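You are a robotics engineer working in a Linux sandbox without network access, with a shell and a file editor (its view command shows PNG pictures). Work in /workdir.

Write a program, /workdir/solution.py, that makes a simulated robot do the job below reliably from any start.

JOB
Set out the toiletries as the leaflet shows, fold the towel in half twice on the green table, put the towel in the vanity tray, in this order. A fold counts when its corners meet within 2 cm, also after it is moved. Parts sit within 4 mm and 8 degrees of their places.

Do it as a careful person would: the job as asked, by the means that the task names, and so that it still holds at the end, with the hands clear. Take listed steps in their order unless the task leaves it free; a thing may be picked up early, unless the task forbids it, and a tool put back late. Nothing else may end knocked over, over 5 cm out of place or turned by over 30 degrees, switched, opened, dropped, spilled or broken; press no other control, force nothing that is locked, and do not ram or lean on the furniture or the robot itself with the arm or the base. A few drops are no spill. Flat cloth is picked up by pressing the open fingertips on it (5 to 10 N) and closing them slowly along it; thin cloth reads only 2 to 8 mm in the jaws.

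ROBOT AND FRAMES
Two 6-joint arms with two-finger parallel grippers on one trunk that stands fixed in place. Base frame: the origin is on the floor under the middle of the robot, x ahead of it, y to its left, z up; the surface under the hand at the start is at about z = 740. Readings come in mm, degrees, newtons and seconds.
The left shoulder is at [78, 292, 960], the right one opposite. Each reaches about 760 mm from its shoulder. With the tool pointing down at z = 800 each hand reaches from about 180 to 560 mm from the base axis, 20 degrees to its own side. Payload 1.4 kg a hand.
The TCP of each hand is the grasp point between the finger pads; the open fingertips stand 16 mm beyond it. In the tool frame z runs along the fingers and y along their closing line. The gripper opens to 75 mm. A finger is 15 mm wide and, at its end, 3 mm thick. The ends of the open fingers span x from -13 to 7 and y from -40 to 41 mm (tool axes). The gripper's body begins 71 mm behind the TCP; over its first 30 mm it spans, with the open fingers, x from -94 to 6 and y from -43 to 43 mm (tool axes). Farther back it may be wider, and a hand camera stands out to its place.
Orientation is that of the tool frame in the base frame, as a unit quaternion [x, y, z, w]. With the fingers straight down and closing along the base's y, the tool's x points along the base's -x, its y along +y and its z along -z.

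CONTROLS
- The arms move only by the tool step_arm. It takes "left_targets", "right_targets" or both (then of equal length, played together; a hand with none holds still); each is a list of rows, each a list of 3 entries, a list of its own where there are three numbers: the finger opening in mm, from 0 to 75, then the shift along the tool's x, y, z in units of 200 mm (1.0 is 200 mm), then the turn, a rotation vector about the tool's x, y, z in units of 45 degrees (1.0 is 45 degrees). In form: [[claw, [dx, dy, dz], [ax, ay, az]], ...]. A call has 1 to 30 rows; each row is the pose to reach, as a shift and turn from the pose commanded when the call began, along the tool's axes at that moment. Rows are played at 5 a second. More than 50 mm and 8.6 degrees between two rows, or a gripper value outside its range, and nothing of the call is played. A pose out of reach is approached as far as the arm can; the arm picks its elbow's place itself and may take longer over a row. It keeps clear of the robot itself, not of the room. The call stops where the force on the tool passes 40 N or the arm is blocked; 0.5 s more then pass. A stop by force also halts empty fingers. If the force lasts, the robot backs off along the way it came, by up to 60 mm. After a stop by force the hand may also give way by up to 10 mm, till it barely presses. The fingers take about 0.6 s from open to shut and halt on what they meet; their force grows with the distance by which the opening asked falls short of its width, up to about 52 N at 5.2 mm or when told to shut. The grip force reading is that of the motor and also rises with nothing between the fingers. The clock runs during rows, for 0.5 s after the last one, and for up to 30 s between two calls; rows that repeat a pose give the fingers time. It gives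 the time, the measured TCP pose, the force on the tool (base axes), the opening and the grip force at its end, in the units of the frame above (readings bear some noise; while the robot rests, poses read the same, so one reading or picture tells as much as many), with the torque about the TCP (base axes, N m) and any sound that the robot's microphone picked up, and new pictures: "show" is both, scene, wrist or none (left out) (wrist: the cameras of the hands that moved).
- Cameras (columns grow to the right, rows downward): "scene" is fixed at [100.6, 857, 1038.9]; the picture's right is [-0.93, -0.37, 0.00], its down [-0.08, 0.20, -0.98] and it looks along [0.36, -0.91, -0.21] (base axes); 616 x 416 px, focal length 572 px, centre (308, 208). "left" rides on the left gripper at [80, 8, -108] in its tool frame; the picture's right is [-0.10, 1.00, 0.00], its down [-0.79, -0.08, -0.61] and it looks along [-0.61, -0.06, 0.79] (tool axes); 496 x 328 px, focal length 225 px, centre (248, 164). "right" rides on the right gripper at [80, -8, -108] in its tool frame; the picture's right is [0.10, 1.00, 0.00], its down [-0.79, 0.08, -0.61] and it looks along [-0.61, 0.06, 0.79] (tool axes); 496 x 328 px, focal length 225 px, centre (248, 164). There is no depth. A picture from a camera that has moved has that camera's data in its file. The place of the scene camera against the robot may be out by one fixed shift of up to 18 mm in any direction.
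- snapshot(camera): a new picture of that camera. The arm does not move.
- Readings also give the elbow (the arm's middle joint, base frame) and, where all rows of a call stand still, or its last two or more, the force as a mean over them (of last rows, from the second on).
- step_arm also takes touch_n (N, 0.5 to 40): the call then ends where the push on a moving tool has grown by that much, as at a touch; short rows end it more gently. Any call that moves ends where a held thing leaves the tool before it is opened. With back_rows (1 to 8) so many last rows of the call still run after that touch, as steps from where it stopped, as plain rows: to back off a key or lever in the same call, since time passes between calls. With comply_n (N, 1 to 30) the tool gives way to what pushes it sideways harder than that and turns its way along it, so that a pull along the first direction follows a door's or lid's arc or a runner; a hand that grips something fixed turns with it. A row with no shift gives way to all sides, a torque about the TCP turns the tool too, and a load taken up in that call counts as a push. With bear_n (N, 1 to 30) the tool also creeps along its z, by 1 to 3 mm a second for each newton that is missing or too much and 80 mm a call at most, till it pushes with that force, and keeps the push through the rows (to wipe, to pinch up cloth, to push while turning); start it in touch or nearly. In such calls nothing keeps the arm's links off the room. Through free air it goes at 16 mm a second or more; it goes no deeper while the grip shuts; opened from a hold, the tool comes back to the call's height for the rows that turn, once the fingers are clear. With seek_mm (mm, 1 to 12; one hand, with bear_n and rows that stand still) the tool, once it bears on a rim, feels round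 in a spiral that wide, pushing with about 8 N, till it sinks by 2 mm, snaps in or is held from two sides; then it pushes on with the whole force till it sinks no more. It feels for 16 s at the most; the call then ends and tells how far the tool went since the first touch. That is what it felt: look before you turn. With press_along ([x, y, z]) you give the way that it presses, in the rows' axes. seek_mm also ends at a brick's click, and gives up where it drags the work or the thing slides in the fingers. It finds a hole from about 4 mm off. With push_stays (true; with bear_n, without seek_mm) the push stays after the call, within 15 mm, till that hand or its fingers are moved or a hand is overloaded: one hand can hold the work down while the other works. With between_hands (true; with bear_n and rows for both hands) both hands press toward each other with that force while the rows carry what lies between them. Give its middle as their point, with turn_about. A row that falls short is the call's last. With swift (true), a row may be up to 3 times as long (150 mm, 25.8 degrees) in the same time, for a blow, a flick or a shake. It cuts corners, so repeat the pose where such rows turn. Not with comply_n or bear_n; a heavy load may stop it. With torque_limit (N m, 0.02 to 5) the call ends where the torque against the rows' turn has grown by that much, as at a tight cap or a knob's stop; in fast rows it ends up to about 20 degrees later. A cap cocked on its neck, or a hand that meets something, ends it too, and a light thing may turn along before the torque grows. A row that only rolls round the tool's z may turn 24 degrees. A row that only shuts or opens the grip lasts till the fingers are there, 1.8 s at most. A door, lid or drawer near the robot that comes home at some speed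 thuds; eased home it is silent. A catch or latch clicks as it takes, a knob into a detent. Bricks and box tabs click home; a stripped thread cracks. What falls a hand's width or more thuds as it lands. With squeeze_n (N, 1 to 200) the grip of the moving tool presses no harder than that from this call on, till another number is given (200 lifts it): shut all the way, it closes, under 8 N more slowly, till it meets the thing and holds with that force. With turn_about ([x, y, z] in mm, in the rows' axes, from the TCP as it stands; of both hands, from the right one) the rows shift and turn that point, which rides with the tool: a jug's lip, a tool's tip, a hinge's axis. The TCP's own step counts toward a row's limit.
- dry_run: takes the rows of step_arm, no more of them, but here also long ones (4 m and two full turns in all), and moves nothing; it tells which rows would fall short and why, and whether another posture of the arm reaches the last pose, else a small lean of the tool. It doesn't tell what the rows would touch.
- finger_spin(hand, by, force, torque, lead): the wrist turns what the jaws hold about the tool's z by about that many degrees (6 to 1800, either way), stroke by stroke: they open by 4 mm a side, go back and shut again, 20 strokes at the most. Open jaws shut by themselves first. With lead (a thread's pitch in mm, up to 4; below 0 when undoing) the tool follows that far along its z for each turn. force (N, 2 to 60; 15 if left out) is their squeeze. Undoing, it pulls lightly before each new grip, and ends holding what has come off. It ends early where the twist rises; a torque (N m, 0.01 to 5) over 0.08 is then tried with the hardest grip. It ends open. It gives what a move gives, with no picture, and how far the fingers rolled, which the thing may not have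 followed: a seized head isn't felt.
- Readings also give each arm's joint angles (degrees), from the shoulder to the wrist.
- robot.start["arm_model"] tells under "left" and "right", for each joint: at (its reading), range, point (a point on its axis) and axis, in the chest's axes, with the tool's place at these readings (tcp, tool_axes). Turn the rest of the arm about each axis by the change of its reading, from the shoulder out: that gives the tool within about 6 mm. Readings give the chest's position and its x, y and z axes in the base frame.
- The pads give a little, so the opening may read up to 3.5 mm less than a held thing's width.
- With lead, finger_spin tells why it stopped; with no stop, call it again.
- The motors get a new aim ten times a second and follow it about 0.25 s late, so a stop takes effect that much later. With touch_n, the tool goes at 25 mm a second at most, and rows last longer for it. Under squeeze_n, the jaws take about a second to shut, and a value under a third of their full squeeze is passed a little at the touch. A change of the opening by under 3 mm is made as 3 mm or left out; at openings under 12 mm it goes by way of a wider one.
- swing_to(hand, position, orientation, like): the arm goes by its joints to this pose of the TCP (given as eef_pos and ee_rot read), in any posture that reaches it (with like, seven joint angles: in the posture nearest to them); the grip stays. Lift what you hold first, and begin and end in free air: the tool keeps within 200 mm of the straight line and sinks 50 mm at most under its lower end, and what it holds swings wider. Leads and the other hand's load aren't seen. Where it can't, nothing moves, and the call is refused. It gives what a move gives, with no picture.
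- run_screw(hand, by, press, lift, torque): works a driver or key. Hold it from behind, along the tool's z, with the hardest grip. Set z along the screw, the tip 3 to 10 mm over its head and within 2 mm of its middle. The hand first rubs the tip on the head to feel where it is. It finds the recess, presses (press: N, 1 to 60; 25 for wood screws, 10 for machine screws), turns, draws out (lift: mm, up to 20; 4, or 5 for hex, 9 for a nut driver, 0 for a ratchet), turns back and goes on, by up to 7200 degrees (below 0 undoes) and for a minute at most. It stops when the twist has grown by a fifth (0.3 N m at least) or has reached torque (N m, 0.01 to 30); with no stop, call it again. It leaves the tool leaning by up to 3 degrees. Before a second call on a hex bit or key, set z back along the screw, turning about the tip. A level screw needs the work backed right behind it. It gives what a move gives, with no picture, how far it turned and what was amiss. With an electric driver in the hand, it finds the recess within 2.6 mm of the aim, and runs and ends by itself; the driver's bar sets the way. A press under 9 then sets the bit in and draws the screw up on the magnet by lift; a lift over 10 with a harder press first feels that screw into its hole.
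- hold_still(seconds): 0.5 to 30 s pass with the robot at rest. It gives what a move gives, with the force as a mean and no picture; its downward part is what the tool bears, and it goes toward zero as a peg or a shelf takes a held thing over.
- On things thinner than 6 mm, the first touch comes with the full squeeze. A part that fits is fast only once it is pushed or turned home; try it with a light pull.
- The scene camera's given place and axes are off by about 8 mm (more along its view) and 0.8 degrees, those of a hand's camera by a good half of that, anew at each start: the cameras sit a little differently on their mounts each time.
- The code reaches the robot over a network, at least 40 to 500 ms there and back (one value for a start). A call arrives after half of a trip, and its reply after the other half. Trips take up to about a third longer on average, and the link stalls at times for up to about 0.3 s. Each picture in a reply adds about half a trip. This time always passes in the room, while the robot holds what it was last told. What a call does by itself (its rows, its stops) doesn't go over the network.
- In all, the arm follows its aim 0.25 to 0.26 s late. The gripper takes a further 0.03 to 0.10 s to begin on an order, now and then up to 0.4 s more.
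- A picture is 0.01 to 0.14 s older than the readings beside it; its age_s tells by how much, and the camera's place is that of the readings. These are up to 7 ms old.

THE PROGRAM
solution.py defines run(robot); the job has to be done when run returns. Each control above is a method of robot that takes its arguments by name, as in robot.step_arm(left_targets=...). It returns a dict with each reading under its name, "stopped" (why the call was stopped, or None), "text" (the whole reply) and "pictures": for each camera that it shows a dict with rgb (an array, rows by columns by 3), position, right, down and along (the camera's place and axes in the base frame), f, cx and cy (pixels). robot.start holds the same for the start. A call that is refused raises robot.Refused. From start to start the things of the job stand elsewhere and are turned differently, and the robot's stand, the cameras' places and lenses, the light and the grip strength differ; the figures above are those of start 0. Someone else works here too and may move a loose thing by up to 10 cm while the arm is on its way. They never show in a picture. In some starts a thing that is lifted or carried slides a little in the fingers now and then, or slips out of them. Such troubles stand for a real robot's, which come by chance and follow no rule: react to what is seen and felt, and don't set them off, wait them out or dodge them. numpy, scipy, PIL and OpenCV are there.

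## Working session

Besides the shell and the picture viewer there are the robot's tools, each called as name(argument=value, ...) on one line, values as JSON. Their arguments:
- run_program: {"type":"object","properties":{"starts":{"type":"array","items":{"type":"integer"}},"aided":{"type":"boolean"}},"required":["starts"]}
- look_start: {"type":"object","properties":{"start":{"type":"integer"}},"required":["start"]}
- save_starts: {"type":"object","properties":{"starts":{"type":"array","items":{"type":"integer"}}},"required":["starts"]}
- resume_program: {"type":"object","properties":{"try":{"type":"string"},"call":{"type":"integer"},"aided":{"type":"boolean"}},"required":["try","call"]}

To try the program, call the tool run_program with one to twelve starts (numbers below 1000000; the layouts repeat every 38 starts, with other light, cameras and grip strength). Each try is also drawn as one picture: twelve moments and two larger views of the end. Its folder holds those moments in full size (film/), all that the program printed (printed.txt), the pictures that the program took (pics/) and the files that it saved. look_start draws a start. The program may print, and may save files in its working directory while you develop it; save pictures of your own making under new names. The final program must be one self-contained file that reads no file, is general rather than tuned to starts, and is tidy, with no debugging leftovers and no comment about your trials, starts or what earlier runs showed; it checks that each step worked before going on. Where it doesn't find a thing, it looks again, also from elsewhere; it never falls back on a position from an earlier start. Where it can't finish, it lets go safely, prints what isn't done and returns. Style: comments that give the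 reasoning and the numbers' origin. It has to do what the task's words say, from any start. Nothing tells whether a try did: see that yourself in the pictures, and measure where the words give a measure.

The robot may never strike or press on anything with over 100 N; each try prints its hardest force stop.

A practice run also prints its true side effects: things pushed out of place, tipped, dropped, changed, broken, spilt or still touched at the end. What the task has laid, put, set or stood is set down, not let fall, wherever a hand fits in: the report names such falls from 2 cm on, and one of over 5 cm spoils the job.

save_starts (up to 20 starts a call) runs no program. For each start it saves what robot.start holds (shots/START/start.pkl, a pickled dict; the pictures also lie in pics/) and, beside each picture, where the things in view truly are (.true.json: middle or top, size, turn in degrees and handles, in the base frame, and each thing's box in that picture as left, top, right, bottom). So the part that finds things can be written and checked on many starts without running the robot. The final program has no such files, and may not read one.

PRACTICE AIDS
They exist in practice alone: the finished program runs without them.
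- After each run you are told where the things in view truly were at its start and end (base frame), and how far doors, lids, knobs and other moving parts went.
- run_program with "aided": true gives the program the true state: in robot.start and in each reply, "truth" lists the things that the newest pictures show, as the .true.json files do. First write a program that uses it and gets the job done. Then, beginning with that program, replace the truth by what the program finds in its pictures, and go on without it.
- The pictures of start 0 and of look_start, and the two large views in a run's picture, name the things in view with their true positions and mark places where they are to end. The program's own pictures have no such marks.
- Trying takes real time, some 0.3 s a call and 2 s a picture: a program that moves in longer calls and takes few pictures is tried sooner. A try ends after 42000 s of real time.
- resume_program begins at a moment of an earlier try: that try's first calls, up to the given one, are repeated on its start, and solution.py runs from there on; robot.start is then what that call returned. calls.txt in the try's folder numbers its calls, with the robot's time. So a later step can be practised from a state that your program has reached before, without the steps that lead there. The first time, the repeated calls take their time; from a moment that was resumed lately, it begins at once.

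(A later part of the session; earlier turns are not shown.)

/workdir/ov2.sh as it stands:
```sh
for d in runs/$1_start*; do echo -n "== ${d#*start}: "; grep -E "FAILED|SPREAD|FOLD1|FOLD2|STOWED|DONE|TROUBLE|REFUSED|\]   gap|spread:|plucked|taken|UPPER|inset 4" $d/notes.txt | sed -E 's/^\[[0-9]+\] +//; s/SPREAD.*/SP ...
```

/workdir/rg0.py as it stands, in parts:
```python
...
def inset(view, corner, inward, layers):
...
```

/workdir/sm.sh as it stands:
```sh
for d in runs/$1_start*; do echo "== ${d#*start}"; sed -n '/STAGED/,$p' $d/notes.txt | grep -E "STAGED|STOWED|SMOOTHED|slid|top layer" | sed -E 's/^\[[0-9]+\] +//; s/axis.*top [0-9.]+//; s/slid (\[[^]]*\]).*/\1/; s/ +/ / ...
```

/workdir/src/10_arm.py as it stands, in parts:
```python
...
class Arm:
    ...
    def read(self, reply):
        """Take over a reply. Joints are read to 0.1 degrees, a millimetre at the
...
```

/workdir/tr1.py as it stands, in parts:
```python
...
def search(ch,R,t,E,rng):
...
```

```bash
cd /workdir && cp exp/final_086.txt solution.py; bash ov2.sh 106; bash sm.sh 106
```

```text
== 1251: SPREAD|FOLD1 [5, 19]|gap 19.27 19.11 4.50|FAILED 1 corners do not meet|UPPER|FOLD1 [8, 6]|gap 9.07 5.00 0.91|FAILED 1 corners do not meet|UPPER|FOLD1 [4, 14]|gap 14.62 14.00 3.39|FOLD2 [13]|inset 4 [ 1.19 -12.04 0. ]|STOWED 12|DONE|
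== 1255: SPREAD|FOLD1 [5, 11]|gap 16.23 14.35 4.50|FOLD2 [17]|inset 4 [ 0.73 -13.98 0. ]|STOWED 14|DONE|
== 1265: SPREAD|FOLD1 [6, 14]|gap 12.84 9.89 4.50|FOLD2 [16]|inset 4 [ 1.65 -13.55 0. ]|STOWED 13|DONE|
== 1266: TROUBLE (right hand): the held thing left the tool|spread: an arm did not get to its goal|SPREAD|FOLD1 [5, 9]|gap 11.14 10.96 4.50|FOLD2 [17]|inset 4 [ -2.09 -19.89 0. ]|FAILED 2 corners do not meet|plucked|taken|SPREAD|FOLD1 [10, 3]|gap 10.98 5.98 4.50|FOLD2 [21]|inset 4 [ -0.6 -19.72 0. ]|FAILED 2 corners do not meet|plucked|FAILED 0 the towel could not be spread out|plucked|spread: the towel is not in the fingers|plucked|FAILED 0 the towel could not be spread out|plucked|spread: the towel is not in the fingers|plucked|plucked|spread: the towel is not in the fingers|plucked|FAILED 0 the towel could not be spread out|FAILED 0 an arm did not get to its goal|plucked|plucked|spread: the towel is not in the fingers|plucked|plucked|FAILED 0 the towel could not be spread out|plucked|spread: the towel is not in the fingers|plucked|spread: the towel is not in the fingers|plucked|FAILED 0 the towel could not be spread out|plucked|plucked|spread: the towel is not in the fingers|plucked|spread: the towel is not in the fingers|plucked|FAILED 0 the towel could not be spread out|plucked|plucked|plucked|FAILED 0 the towel could not be spread out|spread: the towel is not in the fingers|plucked|FAILED 0 the towel could not be spread out|plucked|spread: (left hand): the held thing left the tool|plucked|FAILED 0 the towel could not be spread out|spread: the towel is not in the fingers|plucked|FAILED 0 the towel could not be spread out|
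Stopped, since the towel could not be spread out. Not done: fold the towel twice and put it in the tray.
== 1267: SPREAD|FOLD1 [5, 14]|gap 12.83 7.06 4.50|FOLD2 [13]|inset 4 [ 4.24 -7.48 0. ]|STOWED 12|DONE|
== 1268: SPREAD|FOLD1 [4, 14]|gap 13.29 10.00 4.50|FOLD2 [12]|inset 4 [ 4.26 -9.11 0. ]|STOWED 12|DONE|
== 1269: SPREAD|FOLD1 [0, 9]|gap 9.49 4.52 4.50|FAILED 1 corners do not meet|UPPER|FOLD1 [6, 12]|gap 10.68 3.97 7.00|FAILED 1 corners do not meet|UPPER|FOLD1 [4, 14]|gap 12.80 6.97 9.33|FOLD2 [13]|inset 4 [ 1.7 -11.55 0. ]|STOWED 12|DONE|
== 1270: SPREAD|FOLD1 [3, 11]|gap 12.13 7.55 4.50|FOLD2 [18]|inset 4 [ 1.02 -14.18 0. ]|STOWED 14|DONE|
== 1272: SPREAD|FOLD1 [1, 13]|gap 14.36 12.50 4.50|FOLD2 [9]|inset 4 [ 2.06 -7.33 0. ]|STOWED 11|DONE|
== 1274: SPREAD|FOLD1 [5, 9]|gap 10.74 5.00 4.50|FAILED 1 corners do not meet|UPPER|FOLD1 [9, 62]|FAILED 1 corners do not meet|UPPER|UPPER|UPPER|plucked|plucked|FAILED 0 the towel could not be spread out|taken|SPREAD|FAILED 0 (right hand): the held thing left the tool|SPREAD|FOLD1 [10, 3]|gap 10.06 5.97 6.56|FOLD2 [16]|inset 4 [ -0.45 -16.99 0. ]|STOWED 12|DONE|
== 1275: SPREAD|FOLD1 [1, 7]|gap 8.71 3.00 4.50|FAILED 1 corners do not meet|UPPER|FOLD1 [7, 12]|gap 12.79 8.97 7.57|FOLD2 [19]|inset 4 [ 0.63 -11.98 0. ]|STOWED 20|DONE|
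== 1311: TROUBLE the lotion cannot be brought to its well|SPREAD|FOLD1 [3, 20]|gap 19.00 14.42 4.50|FAILED 1 corners do not meet|UPPER|FOLD1 [13, 14]|gap 13.08 10.00 2.14|FOLD2 [15]|inset 4 [ 11.36 -10.19 0. ]|STOWED 12|DONE|
== 1251
STAGED mid [-43. 305.] z0 3 [[-2,-3,20],[11,-1,10],[4,1,5]] D 13|STOWED mid [-44. 26.] z0 9 [[-5,-1,20],[7,-2,10],[0,2,6]] D 12|SMOOTHED mid [-44. 26.] z0 9 [[-5,-1,20],[7,-2,10],[0,2,6]] D 12|top layer 11.00|
== 1255
STAGED mid [-90. 307.] z0 3 [[-1,6,25],[14,-3,9],[5,-1,5]] D 17|STOWED mid [-43. 28.] z0 9 [[-4,3,23],[9,-4,10],[1,-2,6]] D 14|SMOOTHED mid [-43. 28.] z0 9 [[-4,3,23],[9,-4,10],[1,-2,6]] D 14|top layer 13.50|
== 1265
STAGED mid [-39. 306.] z0 5 [[1,-1,19],[15,-5,11],[6,1,7]] D 15|STOWED mid [-43. 29.] z0 11 [[-1,0,18],[11,-6,11],[2,1,7]] D 13|SMOOTHED mid [-43. 29.] z0 11 [[-1,0,18],[11,-6,11],[2,1,7]] D 13|top layer 13.00|
== 1266

== 1267
STAGED mid [-48. 309.] z0 3 [[1,-1,22],[13,-2,11],[6,-3,5]] D 13|STOWED mid [-42. 27.] z0 9 [[-4,-1,20],[8,-4,11],[2,-2,6]] D 12|SMOOTHED mid [-42. 27.] z0 9 [[-4,-1,20],[8,-4,11],[2,-2,6]] D 12|top layer 12.50|
== 1268
STAGED mid [-44. 308.] z0 3 [[1,-2,24],[13,0,12],[4,0,6]] D 13|STOWED mid [-36. 32.] z0 9 [[-4,-4,24],[8,-6,18],[1,-2,7]] D 12|SMOOTHED mid [-36. 32.] z0 9 [[-4,-4,24],[8,-6,18],[1,-2,7]] D 12|top layer 11.50|
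== 1269
STAGED mid [-43. 307.] z0 3 [[-3,2,22],[11,1,11],[4,-2,5]] D 14|STOWED mid [-45. 25.] z0 9 [[-6,2,22],[6,0,11],[3,-1,6]] D 12|SMOOTHED mid [-45. 25.] z0 9 [[-6,2,22],[6,0,11],[3,-1,6]] D 12|top layer 17.50|[ 1.76 -5.58 2.02]|SMOOTHED mid [-45. 27.] z0 9 [[6,1,21],[5,0,11],[2,-1,6]] D 6|top layer 4.50|
== 1270
STAGED mid [-44. 304.] z0 3 [[3,-2,21],[18,-6,10],[2,-1,6]] D 18|STOWED mid [-42. 31.] z0 9 [[0,-2,22],[13,-7,18],[0,-2,7]] D 14|SMOOTHED mid [-42. 31.] z0 9 [[0,-2,22],[13,-7,18],[0,-2,7]] D 14|top layer 13.00|
== 1272
STAGED mid [-42. 312.] z0 3 [[-4,-1,22],[6,2,12],[2,1,6]] D 10|STOWED mid [-35. 37.] z0 21 [[-6,-2,18],[5,-3,16],[1,-1,7]] D 11|SMOOTHED mid [-35. 37.] z0 21 [[-6,-2,18],[5,-3,16],[1,-1,7]] D 11|top layer 12.00|
== 1274
STAGED mid [-40. 307.] z0 14 [[-7,-2,-5],[-8,-6,-11],[-16,3,8]] D 16|STOWED mid [-33. 28.] z0 21 [[-4,-1,-6],[-4,-3,-12],[-12,3,7]] D 12|SMOOTHED mid [-33. 28.] z0 21 [[-4,-1,-6],[-4,-3,-12],[-12,3,7]] D 12|top layer 13.50|
== 1275
STAGED mid [-33. 302.] z0 3 [[-8,17,17],[3,18,12],[0,7,6]] D 18|STOWED mid [-45. 29.] z0 9 [[-10,17,17],[1,16,12],[-1,7,6]] D 20|SMOOTHED mid [-45. 29.] z0 9 [[-10,17,17],[1,16,12],[-1,7,6]] D 20|top layer 10.50|
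== 1311
STAGED mid [-38. 306.] z0 3 [[-10,2,21],[5,7,13],[-4,12,4]] D 15|STOWED mid [-34. 24.] z0 9 [[-6,2,21],[5,3,13],[-2,8,5]] D 12|SMOOTHED mid [-34. 24.] z0 9 [[-6,2,21],[5,3,13],[-2,8,5]] D 12|top layer 13.00|
```

```bash
cd /workdir && rm -rf exp/src_106 && cp -r src exp/src_106; grep -E "shot|plucked|taken|FAILED|SPREAD|spread:" runs/106_start1266/notes.txt | sed -E 's/^\[([0-9]+)\] shot [0-9] cover ([0-9.]+).*/\2/; s/^\[([0-9]+)\] (plucked|taken|SPREAD|spread:).*/<\2 \1>/; s/^\[([0-9]+)\] FAILED.*/<F>\n/; s/^0\.//' | tr '\n' ' ' | fold -w 220; echo; cat mont.py | head -20
```

```text
32 42 53 67 <spread: 368> 74 82 91 99 <SPREAD 455> 50 25 <F>  28 28 <plucked 582> 34 35 35 58 69 69 69 74 76 75 76 <taken 794> 99 <SPREAD 816> 51 25 <F>  27 27 <plucked 943> 40 39 45 50 54 54 53 54 65 66 66 64 66 73 73 7
1 71 75 73 73 75 77 79 82 86 87 86 87 87 87 87 87 88 87 88 88 87 88 88 <F>  86 88 87 88 90 91 90 92 92 92 92 90 92 91 91 92 92 92 92 92 <plucked 1944> <spread: 1945> 91 91 91 91 92 92 93 92 93 92 93 92 91 92 91 93 <pluck
ed 2220> 40 40 43 41 <F>  44 43 44 45 43 44 44 <plucked 2428> <spread: 2429> 43 44 45 45 45 43 45 <plucked 2566> 41 40 40 50 52 51 52 52 54 53 53 53 52 52 51 <plucked 2826> <spread: 2827> 52 53 52 51 52 53 54 <plucked 29
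52> 28 28 29 29 <F>  29 29 32 32 34 34 <F>  38 35 37 38 39 40 38 <plucked 3246> 34 34 45 44 46 46 46 46 46 <plucked 3408> <spread: 3409> 44 46 46 47 48 48 46 47 48 47 <plucked 3571> 44 48 56 57 58 58 59 58 58 <plucked 37
43> 30 33 37 37 42 <F>  44 50 49 50 49 49 49 47 <plucked 3964> 43 44 61 61 64 63 64 62 62 63 63 <spread: 4159> 61 63 62 61 61 61 64 64 64 63 62 62 62 <plucked 4386> <spread: 4387> 63 63 63 62 64 62 63 <plucked 4508> 42 <
F>  41 51 57 57 57 57 58 59 58 <plucked 4669> 43 46 49 51 51 50 50 51 50 <plucked 4818> <spread: 4819> 50 50 51 51 50 51 50 <plucked 4947> <spread: 4948> 49 51 51 50 51 50 50 <plucked 5087> 31 32 33 32 35 33 33 39 <F>  4
2 42 43 45 50 51 51 51 53 51 51 <plucked 5435> 37 57 64 69 71 72 71 71 70 67 <plucked 5610> 35 37 42 45 46 65 71 72 71 73 73 72 73 73 <plucked 5855> 46 58 66 65 66 <F>  69 69 72 71 72 71 70 69 72 72 70 70 72 71 71 71 72 
73 71 72 <spread: 6306> 71 72 73 72 73 72 73 73 74 73 74 76 73 77 77 <plucked 6559> 35 35 36 39 40 <F>  40 40 40 40 42 41 42 <plucked 6768> <spread: 6771> 38 47 53 56 56 56 56 56 57 57 57 56 57 57 57 <plucked 7003> 46 54
 57 57 58 57 57 58 58 68 68 68 68 71 71 76 78 78 <F>  79 78 79 81 76 80 79 78 79 78 79 79 79 80 80 80 <spread: 7586> 79 81 81 82 80 81 81 82 81 81 81 81 81 82 81 81 <plucked 7837> 31 29 30 39 43 48 52 51 <F>  
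import sys
from PIL import Image, ImageDraw
def mont(files,out,cols=3,scale=1.0):
    ims=[Image.open(f).convert('RGB') for f in files]
    w=int(max(i.width for i in ims)*scale);h=int(max(i.height for i in ims)*scale)
    rows=(len(ims)+cols-1)//cols
    M=Image.new('RGB',(w*cols,h*rows))
    for k,(i,f) in enumerate(zip(ims,files)):
        i=i.resize((int(i.width*scale),int(i.height*scale)),Image.LANCZOS)
        ImageDraw.Draw(i).text((2,2),f[-40:],fill=(255,255,0))
        M.paste(i,((k%cols)*w,(k//cols)*h))
    M.save(out)
if __name__=='__main__':
    mont(sys.argv[4:],sys.argv[1],int(sys.argv[2]),float(sys.argv[3]))
```

```bash
cd /workdir && cat > ms.py <<'E'
import sys,glob,cv2,numpy as np
d,a,b,step=sys.argv[1],*map(int,sys.argv[2:5])
F=[f for f in sorted(glob.glob(f'runs/{d}/shot*.png')) if a<=int(f[-8:-4])<=b][::step][:24]
I=[cv2.resize(cv2.imread(f)[:,60:420],None,fx=.85,fy=.85,interpolation=cv2.INTER_AREA) for f in F]
for i,f in zip(I,F): cv2.putText(i,f[-8:-4],(3,14),0,.5,(0,255,255))
I+=[I[0]*0]*(-len(I)%6)
cv2.imwrite('v/ms_%s_%d.png'%(d,a),np.vstack([np.hstack(I[i:i+6]) for i in range(0,len(I),6)])); print('v/ms_%s_%d.png'%(d,a))
E
python3 ms.py 106_start1266 900 1700 2; sed -n '/^\[943\]/,/^\[16[0-9][0-9]\]/p' runs/106_start1266/notes.txt | grep -E "misses|stroke" | sed -E 's/ +/ /g' | tail -24 | cut -c1-150
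```

```text
v/ms_106_start1266_900.png
[1415] misses [[ 1.2 12.4] [ 3.2 98.4]] plain [381.8 194.1] 1 tired 2
[1415] stroke [ 6.36 15.51 11.87 0.16 0. 1.69 20. ] lack 89.90
[1430] misses [[ 4.4 8.8] [ 7.2 96.4]] plain [384. 182.1] 0 tired 3
[1430] stroke [ 1.8 1159.1 1103.5 0. 0. -5.9 40. ] lack 87.88
[1446] misses [[ 5.1 8.8] [ 4.1 91.8]] plain [378.8 180.3] 0 tired 4
[1446] stroke [ 2.8 1115.1 1089.4 0. 0. -3. 20. ] lack 78.28
[1461] misses [[ 8.8 11.2] [ 7.3 88.3]] plain [381.1 178.2] 0 tired 5
[1461] stroke [ 1.2 1116.3 1092. 0. 0. -3. 20. ] lack 77.71
[1477] misses [[ 7.7 5.4] [ 8. 84. ]] plain [388.6 174.5] 0 tired 6
[1477] stroke [ 0.5 1103.6 1081.2 0. 0. -3. 20. ] lack 72.78
[1493] misses [[ 6.5 6. ] [ 9.2 87.7]] plain [386.4 168.4] 0 tired 7
[1493] stroke [ 3.2 1078.6 1062.3 0. 0. -4.5 60. ] lack 78.00
[1508] misses [[ 6.4 14.7] [ 1.9 86.9]] plain [357.7 185.8] 0 tired 8
[1508] stroke [ 0.2 1065.5 1028.3 1.1 0. -3. 40. ] lack 79.16
[1524] misses [[ 1.8 8.9] [ 2.5 93.3]] plain [385.4 185.4] 0 tired 9
[1524] stroke [ 0.5 1032.4 1008.8 1.8 0. -3. 20. ] lack 85.00
[1540] misses [[ 4.5 9.7] [ 2.6 86.8]] plain [386. 184.3] 0 tired 10
[1540] stroke [ 0. 1033.4 1017.7 0. 0. -3. 40. ] lack 77.35
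[1555] misses [[ 4.7 13.7] [ 0.6 88.9]] plain [378.3 192.2] 0 tired 11
[1555] stroke [ 0. 1014. 990.5 0. 7. -2.9 20. ] lack 79.13
[1570] misses [[ 3.7 15.7] [ 2.2 90.9]] plain [366.9 196.2] 0 tired 12
[1570] stroke [ 0. 1002.1 983.3 0. 0. -1.6 20. ] lack 78.84
[1585] misses [[ 2.1 12.9] [ 1.6 93.1]] plain [385.8 191.3] 0 tired 13
[1585] stroke [ 0. 985.7 965.9 0. 0. -1.6 20. ] lack 80.62
```

View /workdir/v/ms_106_start1266_900.png

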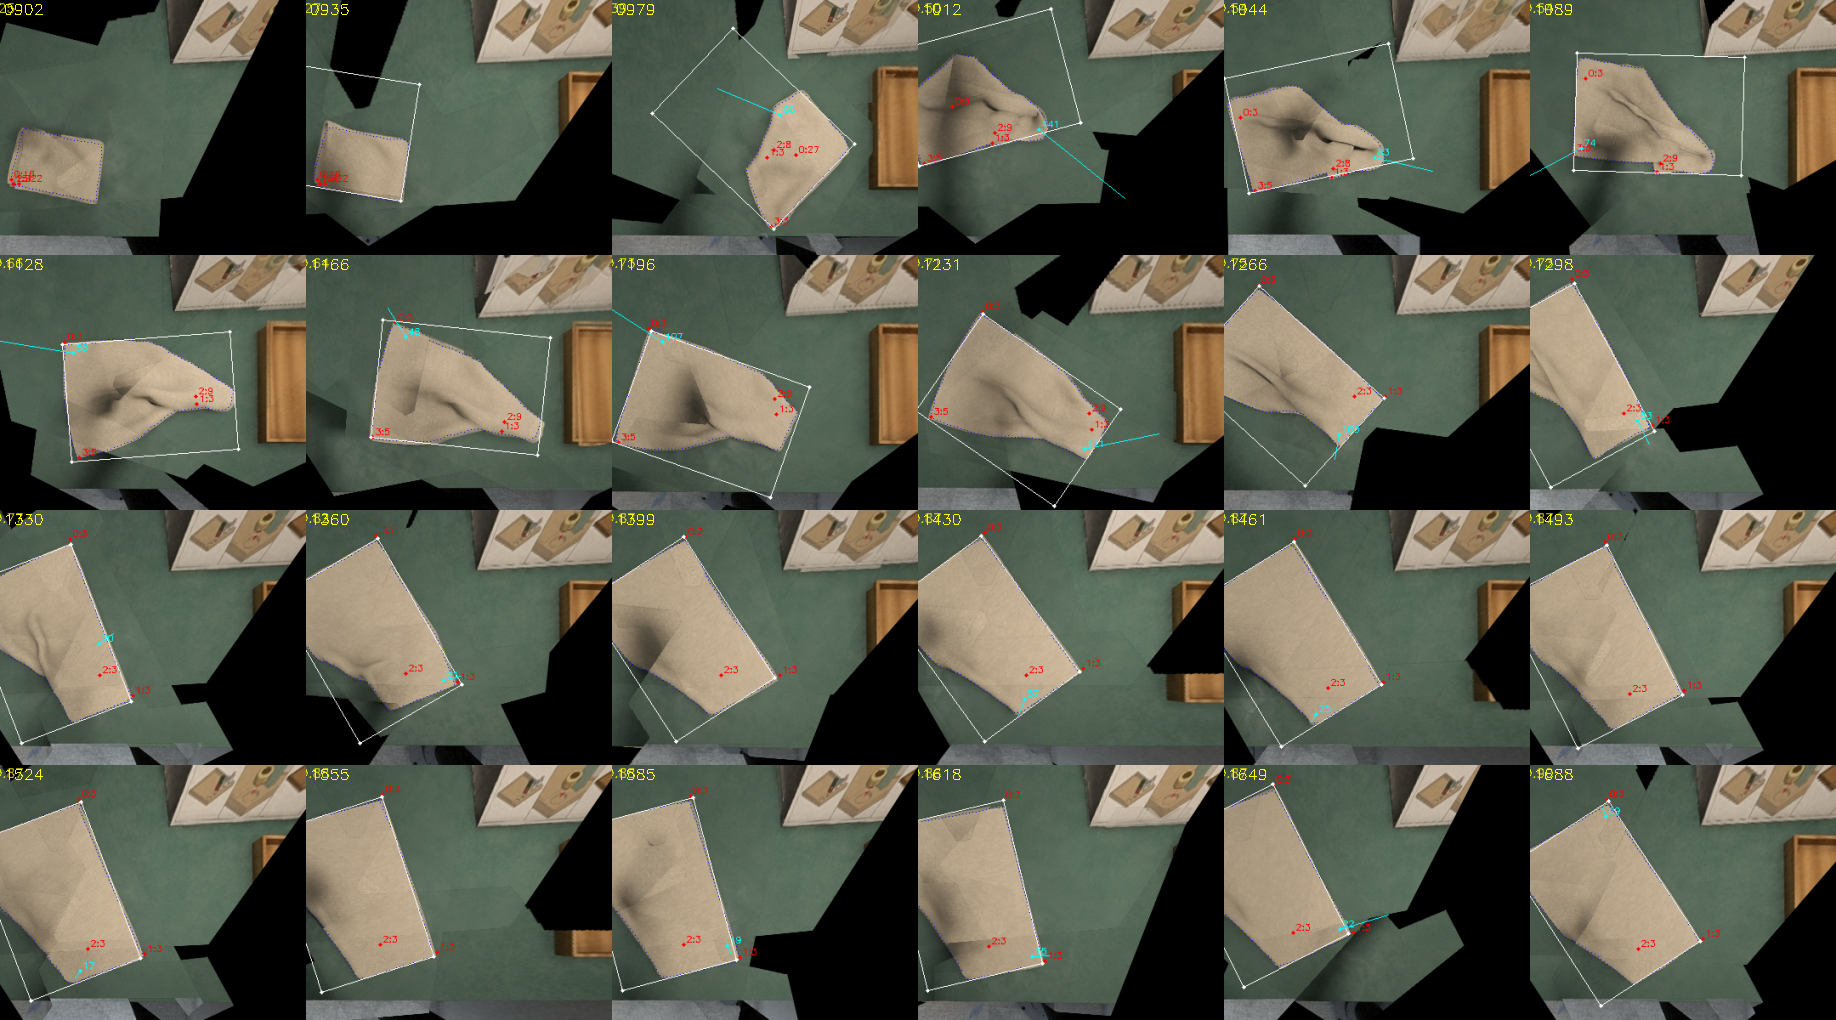

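```bash
cd /workdir && cat > an31.py <<'E'
"""second folds: across/along offsets of the layers, and the packet's corner against the lowest corner as seen"""
import sys,re,glob,numpy as np
np.set_printoptions(linewidth=200,suppress=True,precision=1)
rows=[];names=[]
for d in sorted(glob.glob('runs/*_start*')):
    if int(d[5:8])<int(sys.argv[1]): continue
    try: T=open(d+'/notes.txt').read()
    except OSError: continue
    if '] site' not in T: continue
    yaw=np.radians(float(re.search(r'\] site \[.*?\] (-?\d+)',T)[1])); A=np.array([[np.cos(yaw),-np.sin(yaw)],[np.sin(yaw),np.cos(yaw)],[0,0]])
    parts=T.split('] FOLD1 ')
    for before,part in zip(parts,parts[1:]):
        P=np.array(eval(re.match(r'(\[\[.*?\]\])',part)[1]),float)
        f=re.search(r'FOLD2 (\[\[.*?\]\]) +D \[(\d+)\]',part); s=re.search(r'STOWED .* D (\d+)',part)
        m2=re.search(r'corner left \[(.*?)\].*\n.*inset 2 \[(.*?)\]',part); m4=re.search(r'corner left \[(.*?)\].*\n.*inset 4 \[(.*?)\]',part)
        if not(f and m4): continue
        v=lambda t:np.array(t.split(),float)
        low=v(re.findall(r'corner left \[(.*?)\]',before)[-1])
        L=sorted(np.flatnonzero(P[:,1]>0),key=lambda i:P[i,2]); mate={0:1,1:0,2:3,3:2}; o=[L[0],L[1],mate[L[1]],mate[L[0]]]
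        Q=np.array(eval(f[1]),float); Q[1:]+=Q[0]; moved=Q[o[0]]-P[o[0]]; Q=Q[o]-Q[o[0]]
        rows.append((*((v(m2[1])-low)@A),*(v(m2[2])@A),*((v(m4[1])-low)@A),*(v(m4[2])@A),*Q[1:,0],*Q[1:,1],(P[o[2]]-P[o[3]])[0],int(f[2]),int(s[1]) if s else -1)); names.append(d[5:])
R=np.array(rows); print(len(R)); print('strip corner-low(2) inset(2) | packet corner-low(2) inset(2) | across L2 L3 L4 | along L2 L3 L4 | right across, D, D')
print(R.mean(0)); print(R.std(0))
for i in np.argsort(R[:,-2])[-12:]: print(R[i].round().astype(int),names[i])
print()
for i in np.argsort(np.hypot(R[:,4],R[:,5]))[-6:]: print(R[i].round().astype(int),names[i])
y=R[:,9:11].mean(1)-R[:,8]/2
for cols in ([0],[0,2],[0,2,14]):
    X=np.c_[np.ones(len(R)),R[:,cols]]; b=np.linalg.lstsq(X,y,rcond=None)[0]; print(cols,b.round(2).tolist(),y.mean(),y.std(),(y-X@b).std())
print(np.corrcoef(R[:,0],np.minimum(R[:,8],0))[0,1], np.corrcoef(R[:,4],np.minimum(R[:,8:11].min(1),0))[0,1],(R[:,4]-np.minimum(R[:,8:11].min(1),0)).mean(),(R[:,4]-np.minimum(R[:,8:11].min(1),0)).std())
E
python3 an31.py 75
```

```text
100
strip corner-low(2) inset(2) | packet corner-low(2) inset(2) | across L2 L3 L4 | along L2 L3 L4 | right across, D, D
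[ -0.7  -0.5   4.9  -0.6  -1.3   2.2   1.9 -12.4  -0.8   0.2  -0.6   2.6   9.9  -2.8  -2.8  14.6  12.6]
[2.9 3.9 3.2 1.1 3.5 4.7 2.5 3.8 3.9 4.5 4.  3.1 5.5 5.2 3.1 3.  4.6]
[ -1   2   5   0   1  11   0 -18   0   5  -1   4  15  -2  -4  18  15] 075_start1084
[  0   0   8   0   1   9   2 -14   1   5   2   2  18   4   0  18  14] 106_start1270
[  1   1   4   0   2   7   4 -15  -2   7   4   2  17   0   0  18  16] 103_start1257
[  2  -8   7  -1   1  -4   2 -18   2   8   0  -1  11  -6   2  19  14] 076_start1060
[  3  -4   0  -4   0  -3   2 -20  -5   1  -1  -3   6 -13   3  19  -1] 103_start1251
[ -2  -5   0   0  -3   6   2 -13  -3   3   0   4  19   4   1  19  15] 097_start1255
[ -6  -1   1   0 -15   0   1 -12  -7 -18 -17   0   2  -9  -3  19  20] 106_start1275
[  1  -1   5   0   2   7   3 -18  -3   8   1   2  16  -2   0  19  -1] 103_start1251
[-2 -7  9 -4 -5 -8  4 -4 19 11  5 -1 18  8  3 21 17] 096_start1250
[  1   3   3   0  -1   3   3 -20   0   8   1   2   8 -11  -2  21  -1] 106_start1266
[  2  -1   3   0   4  12   6 -22  -1  12   6   7  20   0  -1  23  -1] 076_start1099
[ 0  7  8 -1 -2 21  0 -4  6 -1 -3 11 25 17 -2 25 21] 075_start1086

[ -4   1   8   0  -3  10   1 -11   0   0  -2   5  15   2   0  15  13] 077_start1102
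[ -1   2   5   0   1  11   0 -18   0   5  -1   4  15  -2  -4  18  15] 075_start1084
[-10   1  11   0 -10   6   1 -16   3  -6  -1   5  13   1  -4  14  11] 097_start1254
[  2  -1   3   0   4  12   6 -22  -1  12   6   7  20   0  -1  23  -1] 076_start1099
[ -6  -1   1   0 -15   0   1 -12  -7 -18 -17   0   2  -9  -3  19  20] 106_start1275
[ 0  7  8 -1 -2 21  0 -4  6 -1 -3 11 25 17 -2 25 21] 075_start1086
[0] [0.63, 0.54] 0.225 3.599565946055163 3.252668935362116
[0, 2] [0.66, 0.53, -0.01] 0.225 3.599565946055163 3.252583186966347
[0, 2, 14] [1.26, 0.55, -0.04, 0.16] 0.225 3.599565946055163 3.217528428923802
-0.029588607337106793 0.3519462797381333 1.9261416415401562 3.890576023180951
```

```bash
cd /workdir && ls && md5sum solution.py && wc -l src/*.py && cat ed.py && cat build.py
```

```text
an1.py
an10.py
an10b.py
an11.py
an12.py
an13.py
an14.py
an15.py
an16.py
an17.py
an18.py
an19.py
an2.py
an20.pkl
an20.py
an21.py
an22.pkl
an22.py
an23.py
an24.py
an25.py
an26.py
an27.py
an28.py
an29.py
an3.py
an30.py
an31.py
an4.py
an5.py
an6.py
an7.py
an8.py
an9.py
bd0.py
both.py
build.py
cases.pkl
ck0.py
col0.py
col1.py
col2.py
col3.pkl
col3.py
col4.py
col5.py
col6.pkl
col6.py
col7.py
dr0.py
ed.py
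exp
fr0.pkl
fr0.py
fr1.py
fr2.py
in0.py
in1.py
in2.py
in3.py
in4.py
in5.py
in6.py
in7.py
it0.py
it1.py
it2.py
it3.py
it4.pkl
it4.py
it5.py
it6.py
it7.py
it8.py
it9.py
judge.py
kin.py
ks.py
lay.py
mk30.py
mo0.py
mo1.py
mo2.py
mo3.py
mo4.py
mo5.py
mo6.py
mo7.py
mo8.py
mo9.py
mont.py
ms.py
nf.sh
ov.sh
ov2.sh
pics
pl0.py
pl1.py
pl2.py
pl3.py
pl4.py
rg0.py
rg1.py
rm0.py
rp.py
runs
rw0.py
shots
shots.py
si0.py
si1.py
slips.py
sm.sh
solution.py
sp.sh
src
st0.py
start0
summ.py
t1.py
t2.py
tip0.py
tip1.py
tn0.py
tr0.py
tr1.pkl
tr1.py
tr2.pkl
tr2.py
tr3.py
tr4.py
v
vw.py
vw1.py
vw2.py
d01cb31842ea0184d435cb4ccdc87860  solution.py
   101 src/00_head.py
   322 src/10_arm.py
    86 src/20_view.py
   289 src/30_tray.py
   208 src/40_room.py
   172 src/50_items.py
   379 src/55_setout.py
   815 src/60_towel.py
    27 src/70_run.py
   176 src/dev.py
  2575 total
def sub(f,*pairs):
    f='/workdir/'+f; s=open(f).read()
    for a,b in zip(pairs[::2],pairs[1::2]):
        assert s.count(a)==1,(s.count(a),a)
        s=s.replace(a,b)
    open(f,'w').write(s)
def between(f,a,b,new):
    f='/workdir/'+f; s=open(f).read(); assert s.count(a)==1,(s.count(a),a); i=s.index(a); j=s.index(b,i) if b else len(s)
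    open(f,'w').write(s[:i]+new+s[j:])
"""build.py [exp file] | build.py final"""
import sys,glob
arg=sys.argv[1] if len(sys.argv)>1 else None
src=''.join(open(f).read() for f in sorted(glob.glob('/workdir/src/[0-9]*.py')))
if arg=='final':
    src=''.join(l for l in src.splitlines(True) if not l.rstrip().endswith('#dbg')).rstrip()+'\n'
else:
    if arg: src+=open(arg).read()
    src+=open('/workdir/src/dev.py').read()
import dis,builtins,types
code=compile(src,'solution.py','exec'); G={}; exec(code,G)
def walk(c):
    for i in dis.get_instructions(c):
        if i.opname=='LOAD_GLOBAL' and i.argval not in G and not hasattr(builtins,i.argval): raise SystemExit('UNDEFINED %s in %s'%(i.argval,c.co_name))
    for k in c.co_consts:
        if isinstance(k,types.CodeType): walk(k)
walk(code)
open('/workdir/solution.py','w').write(src)
```

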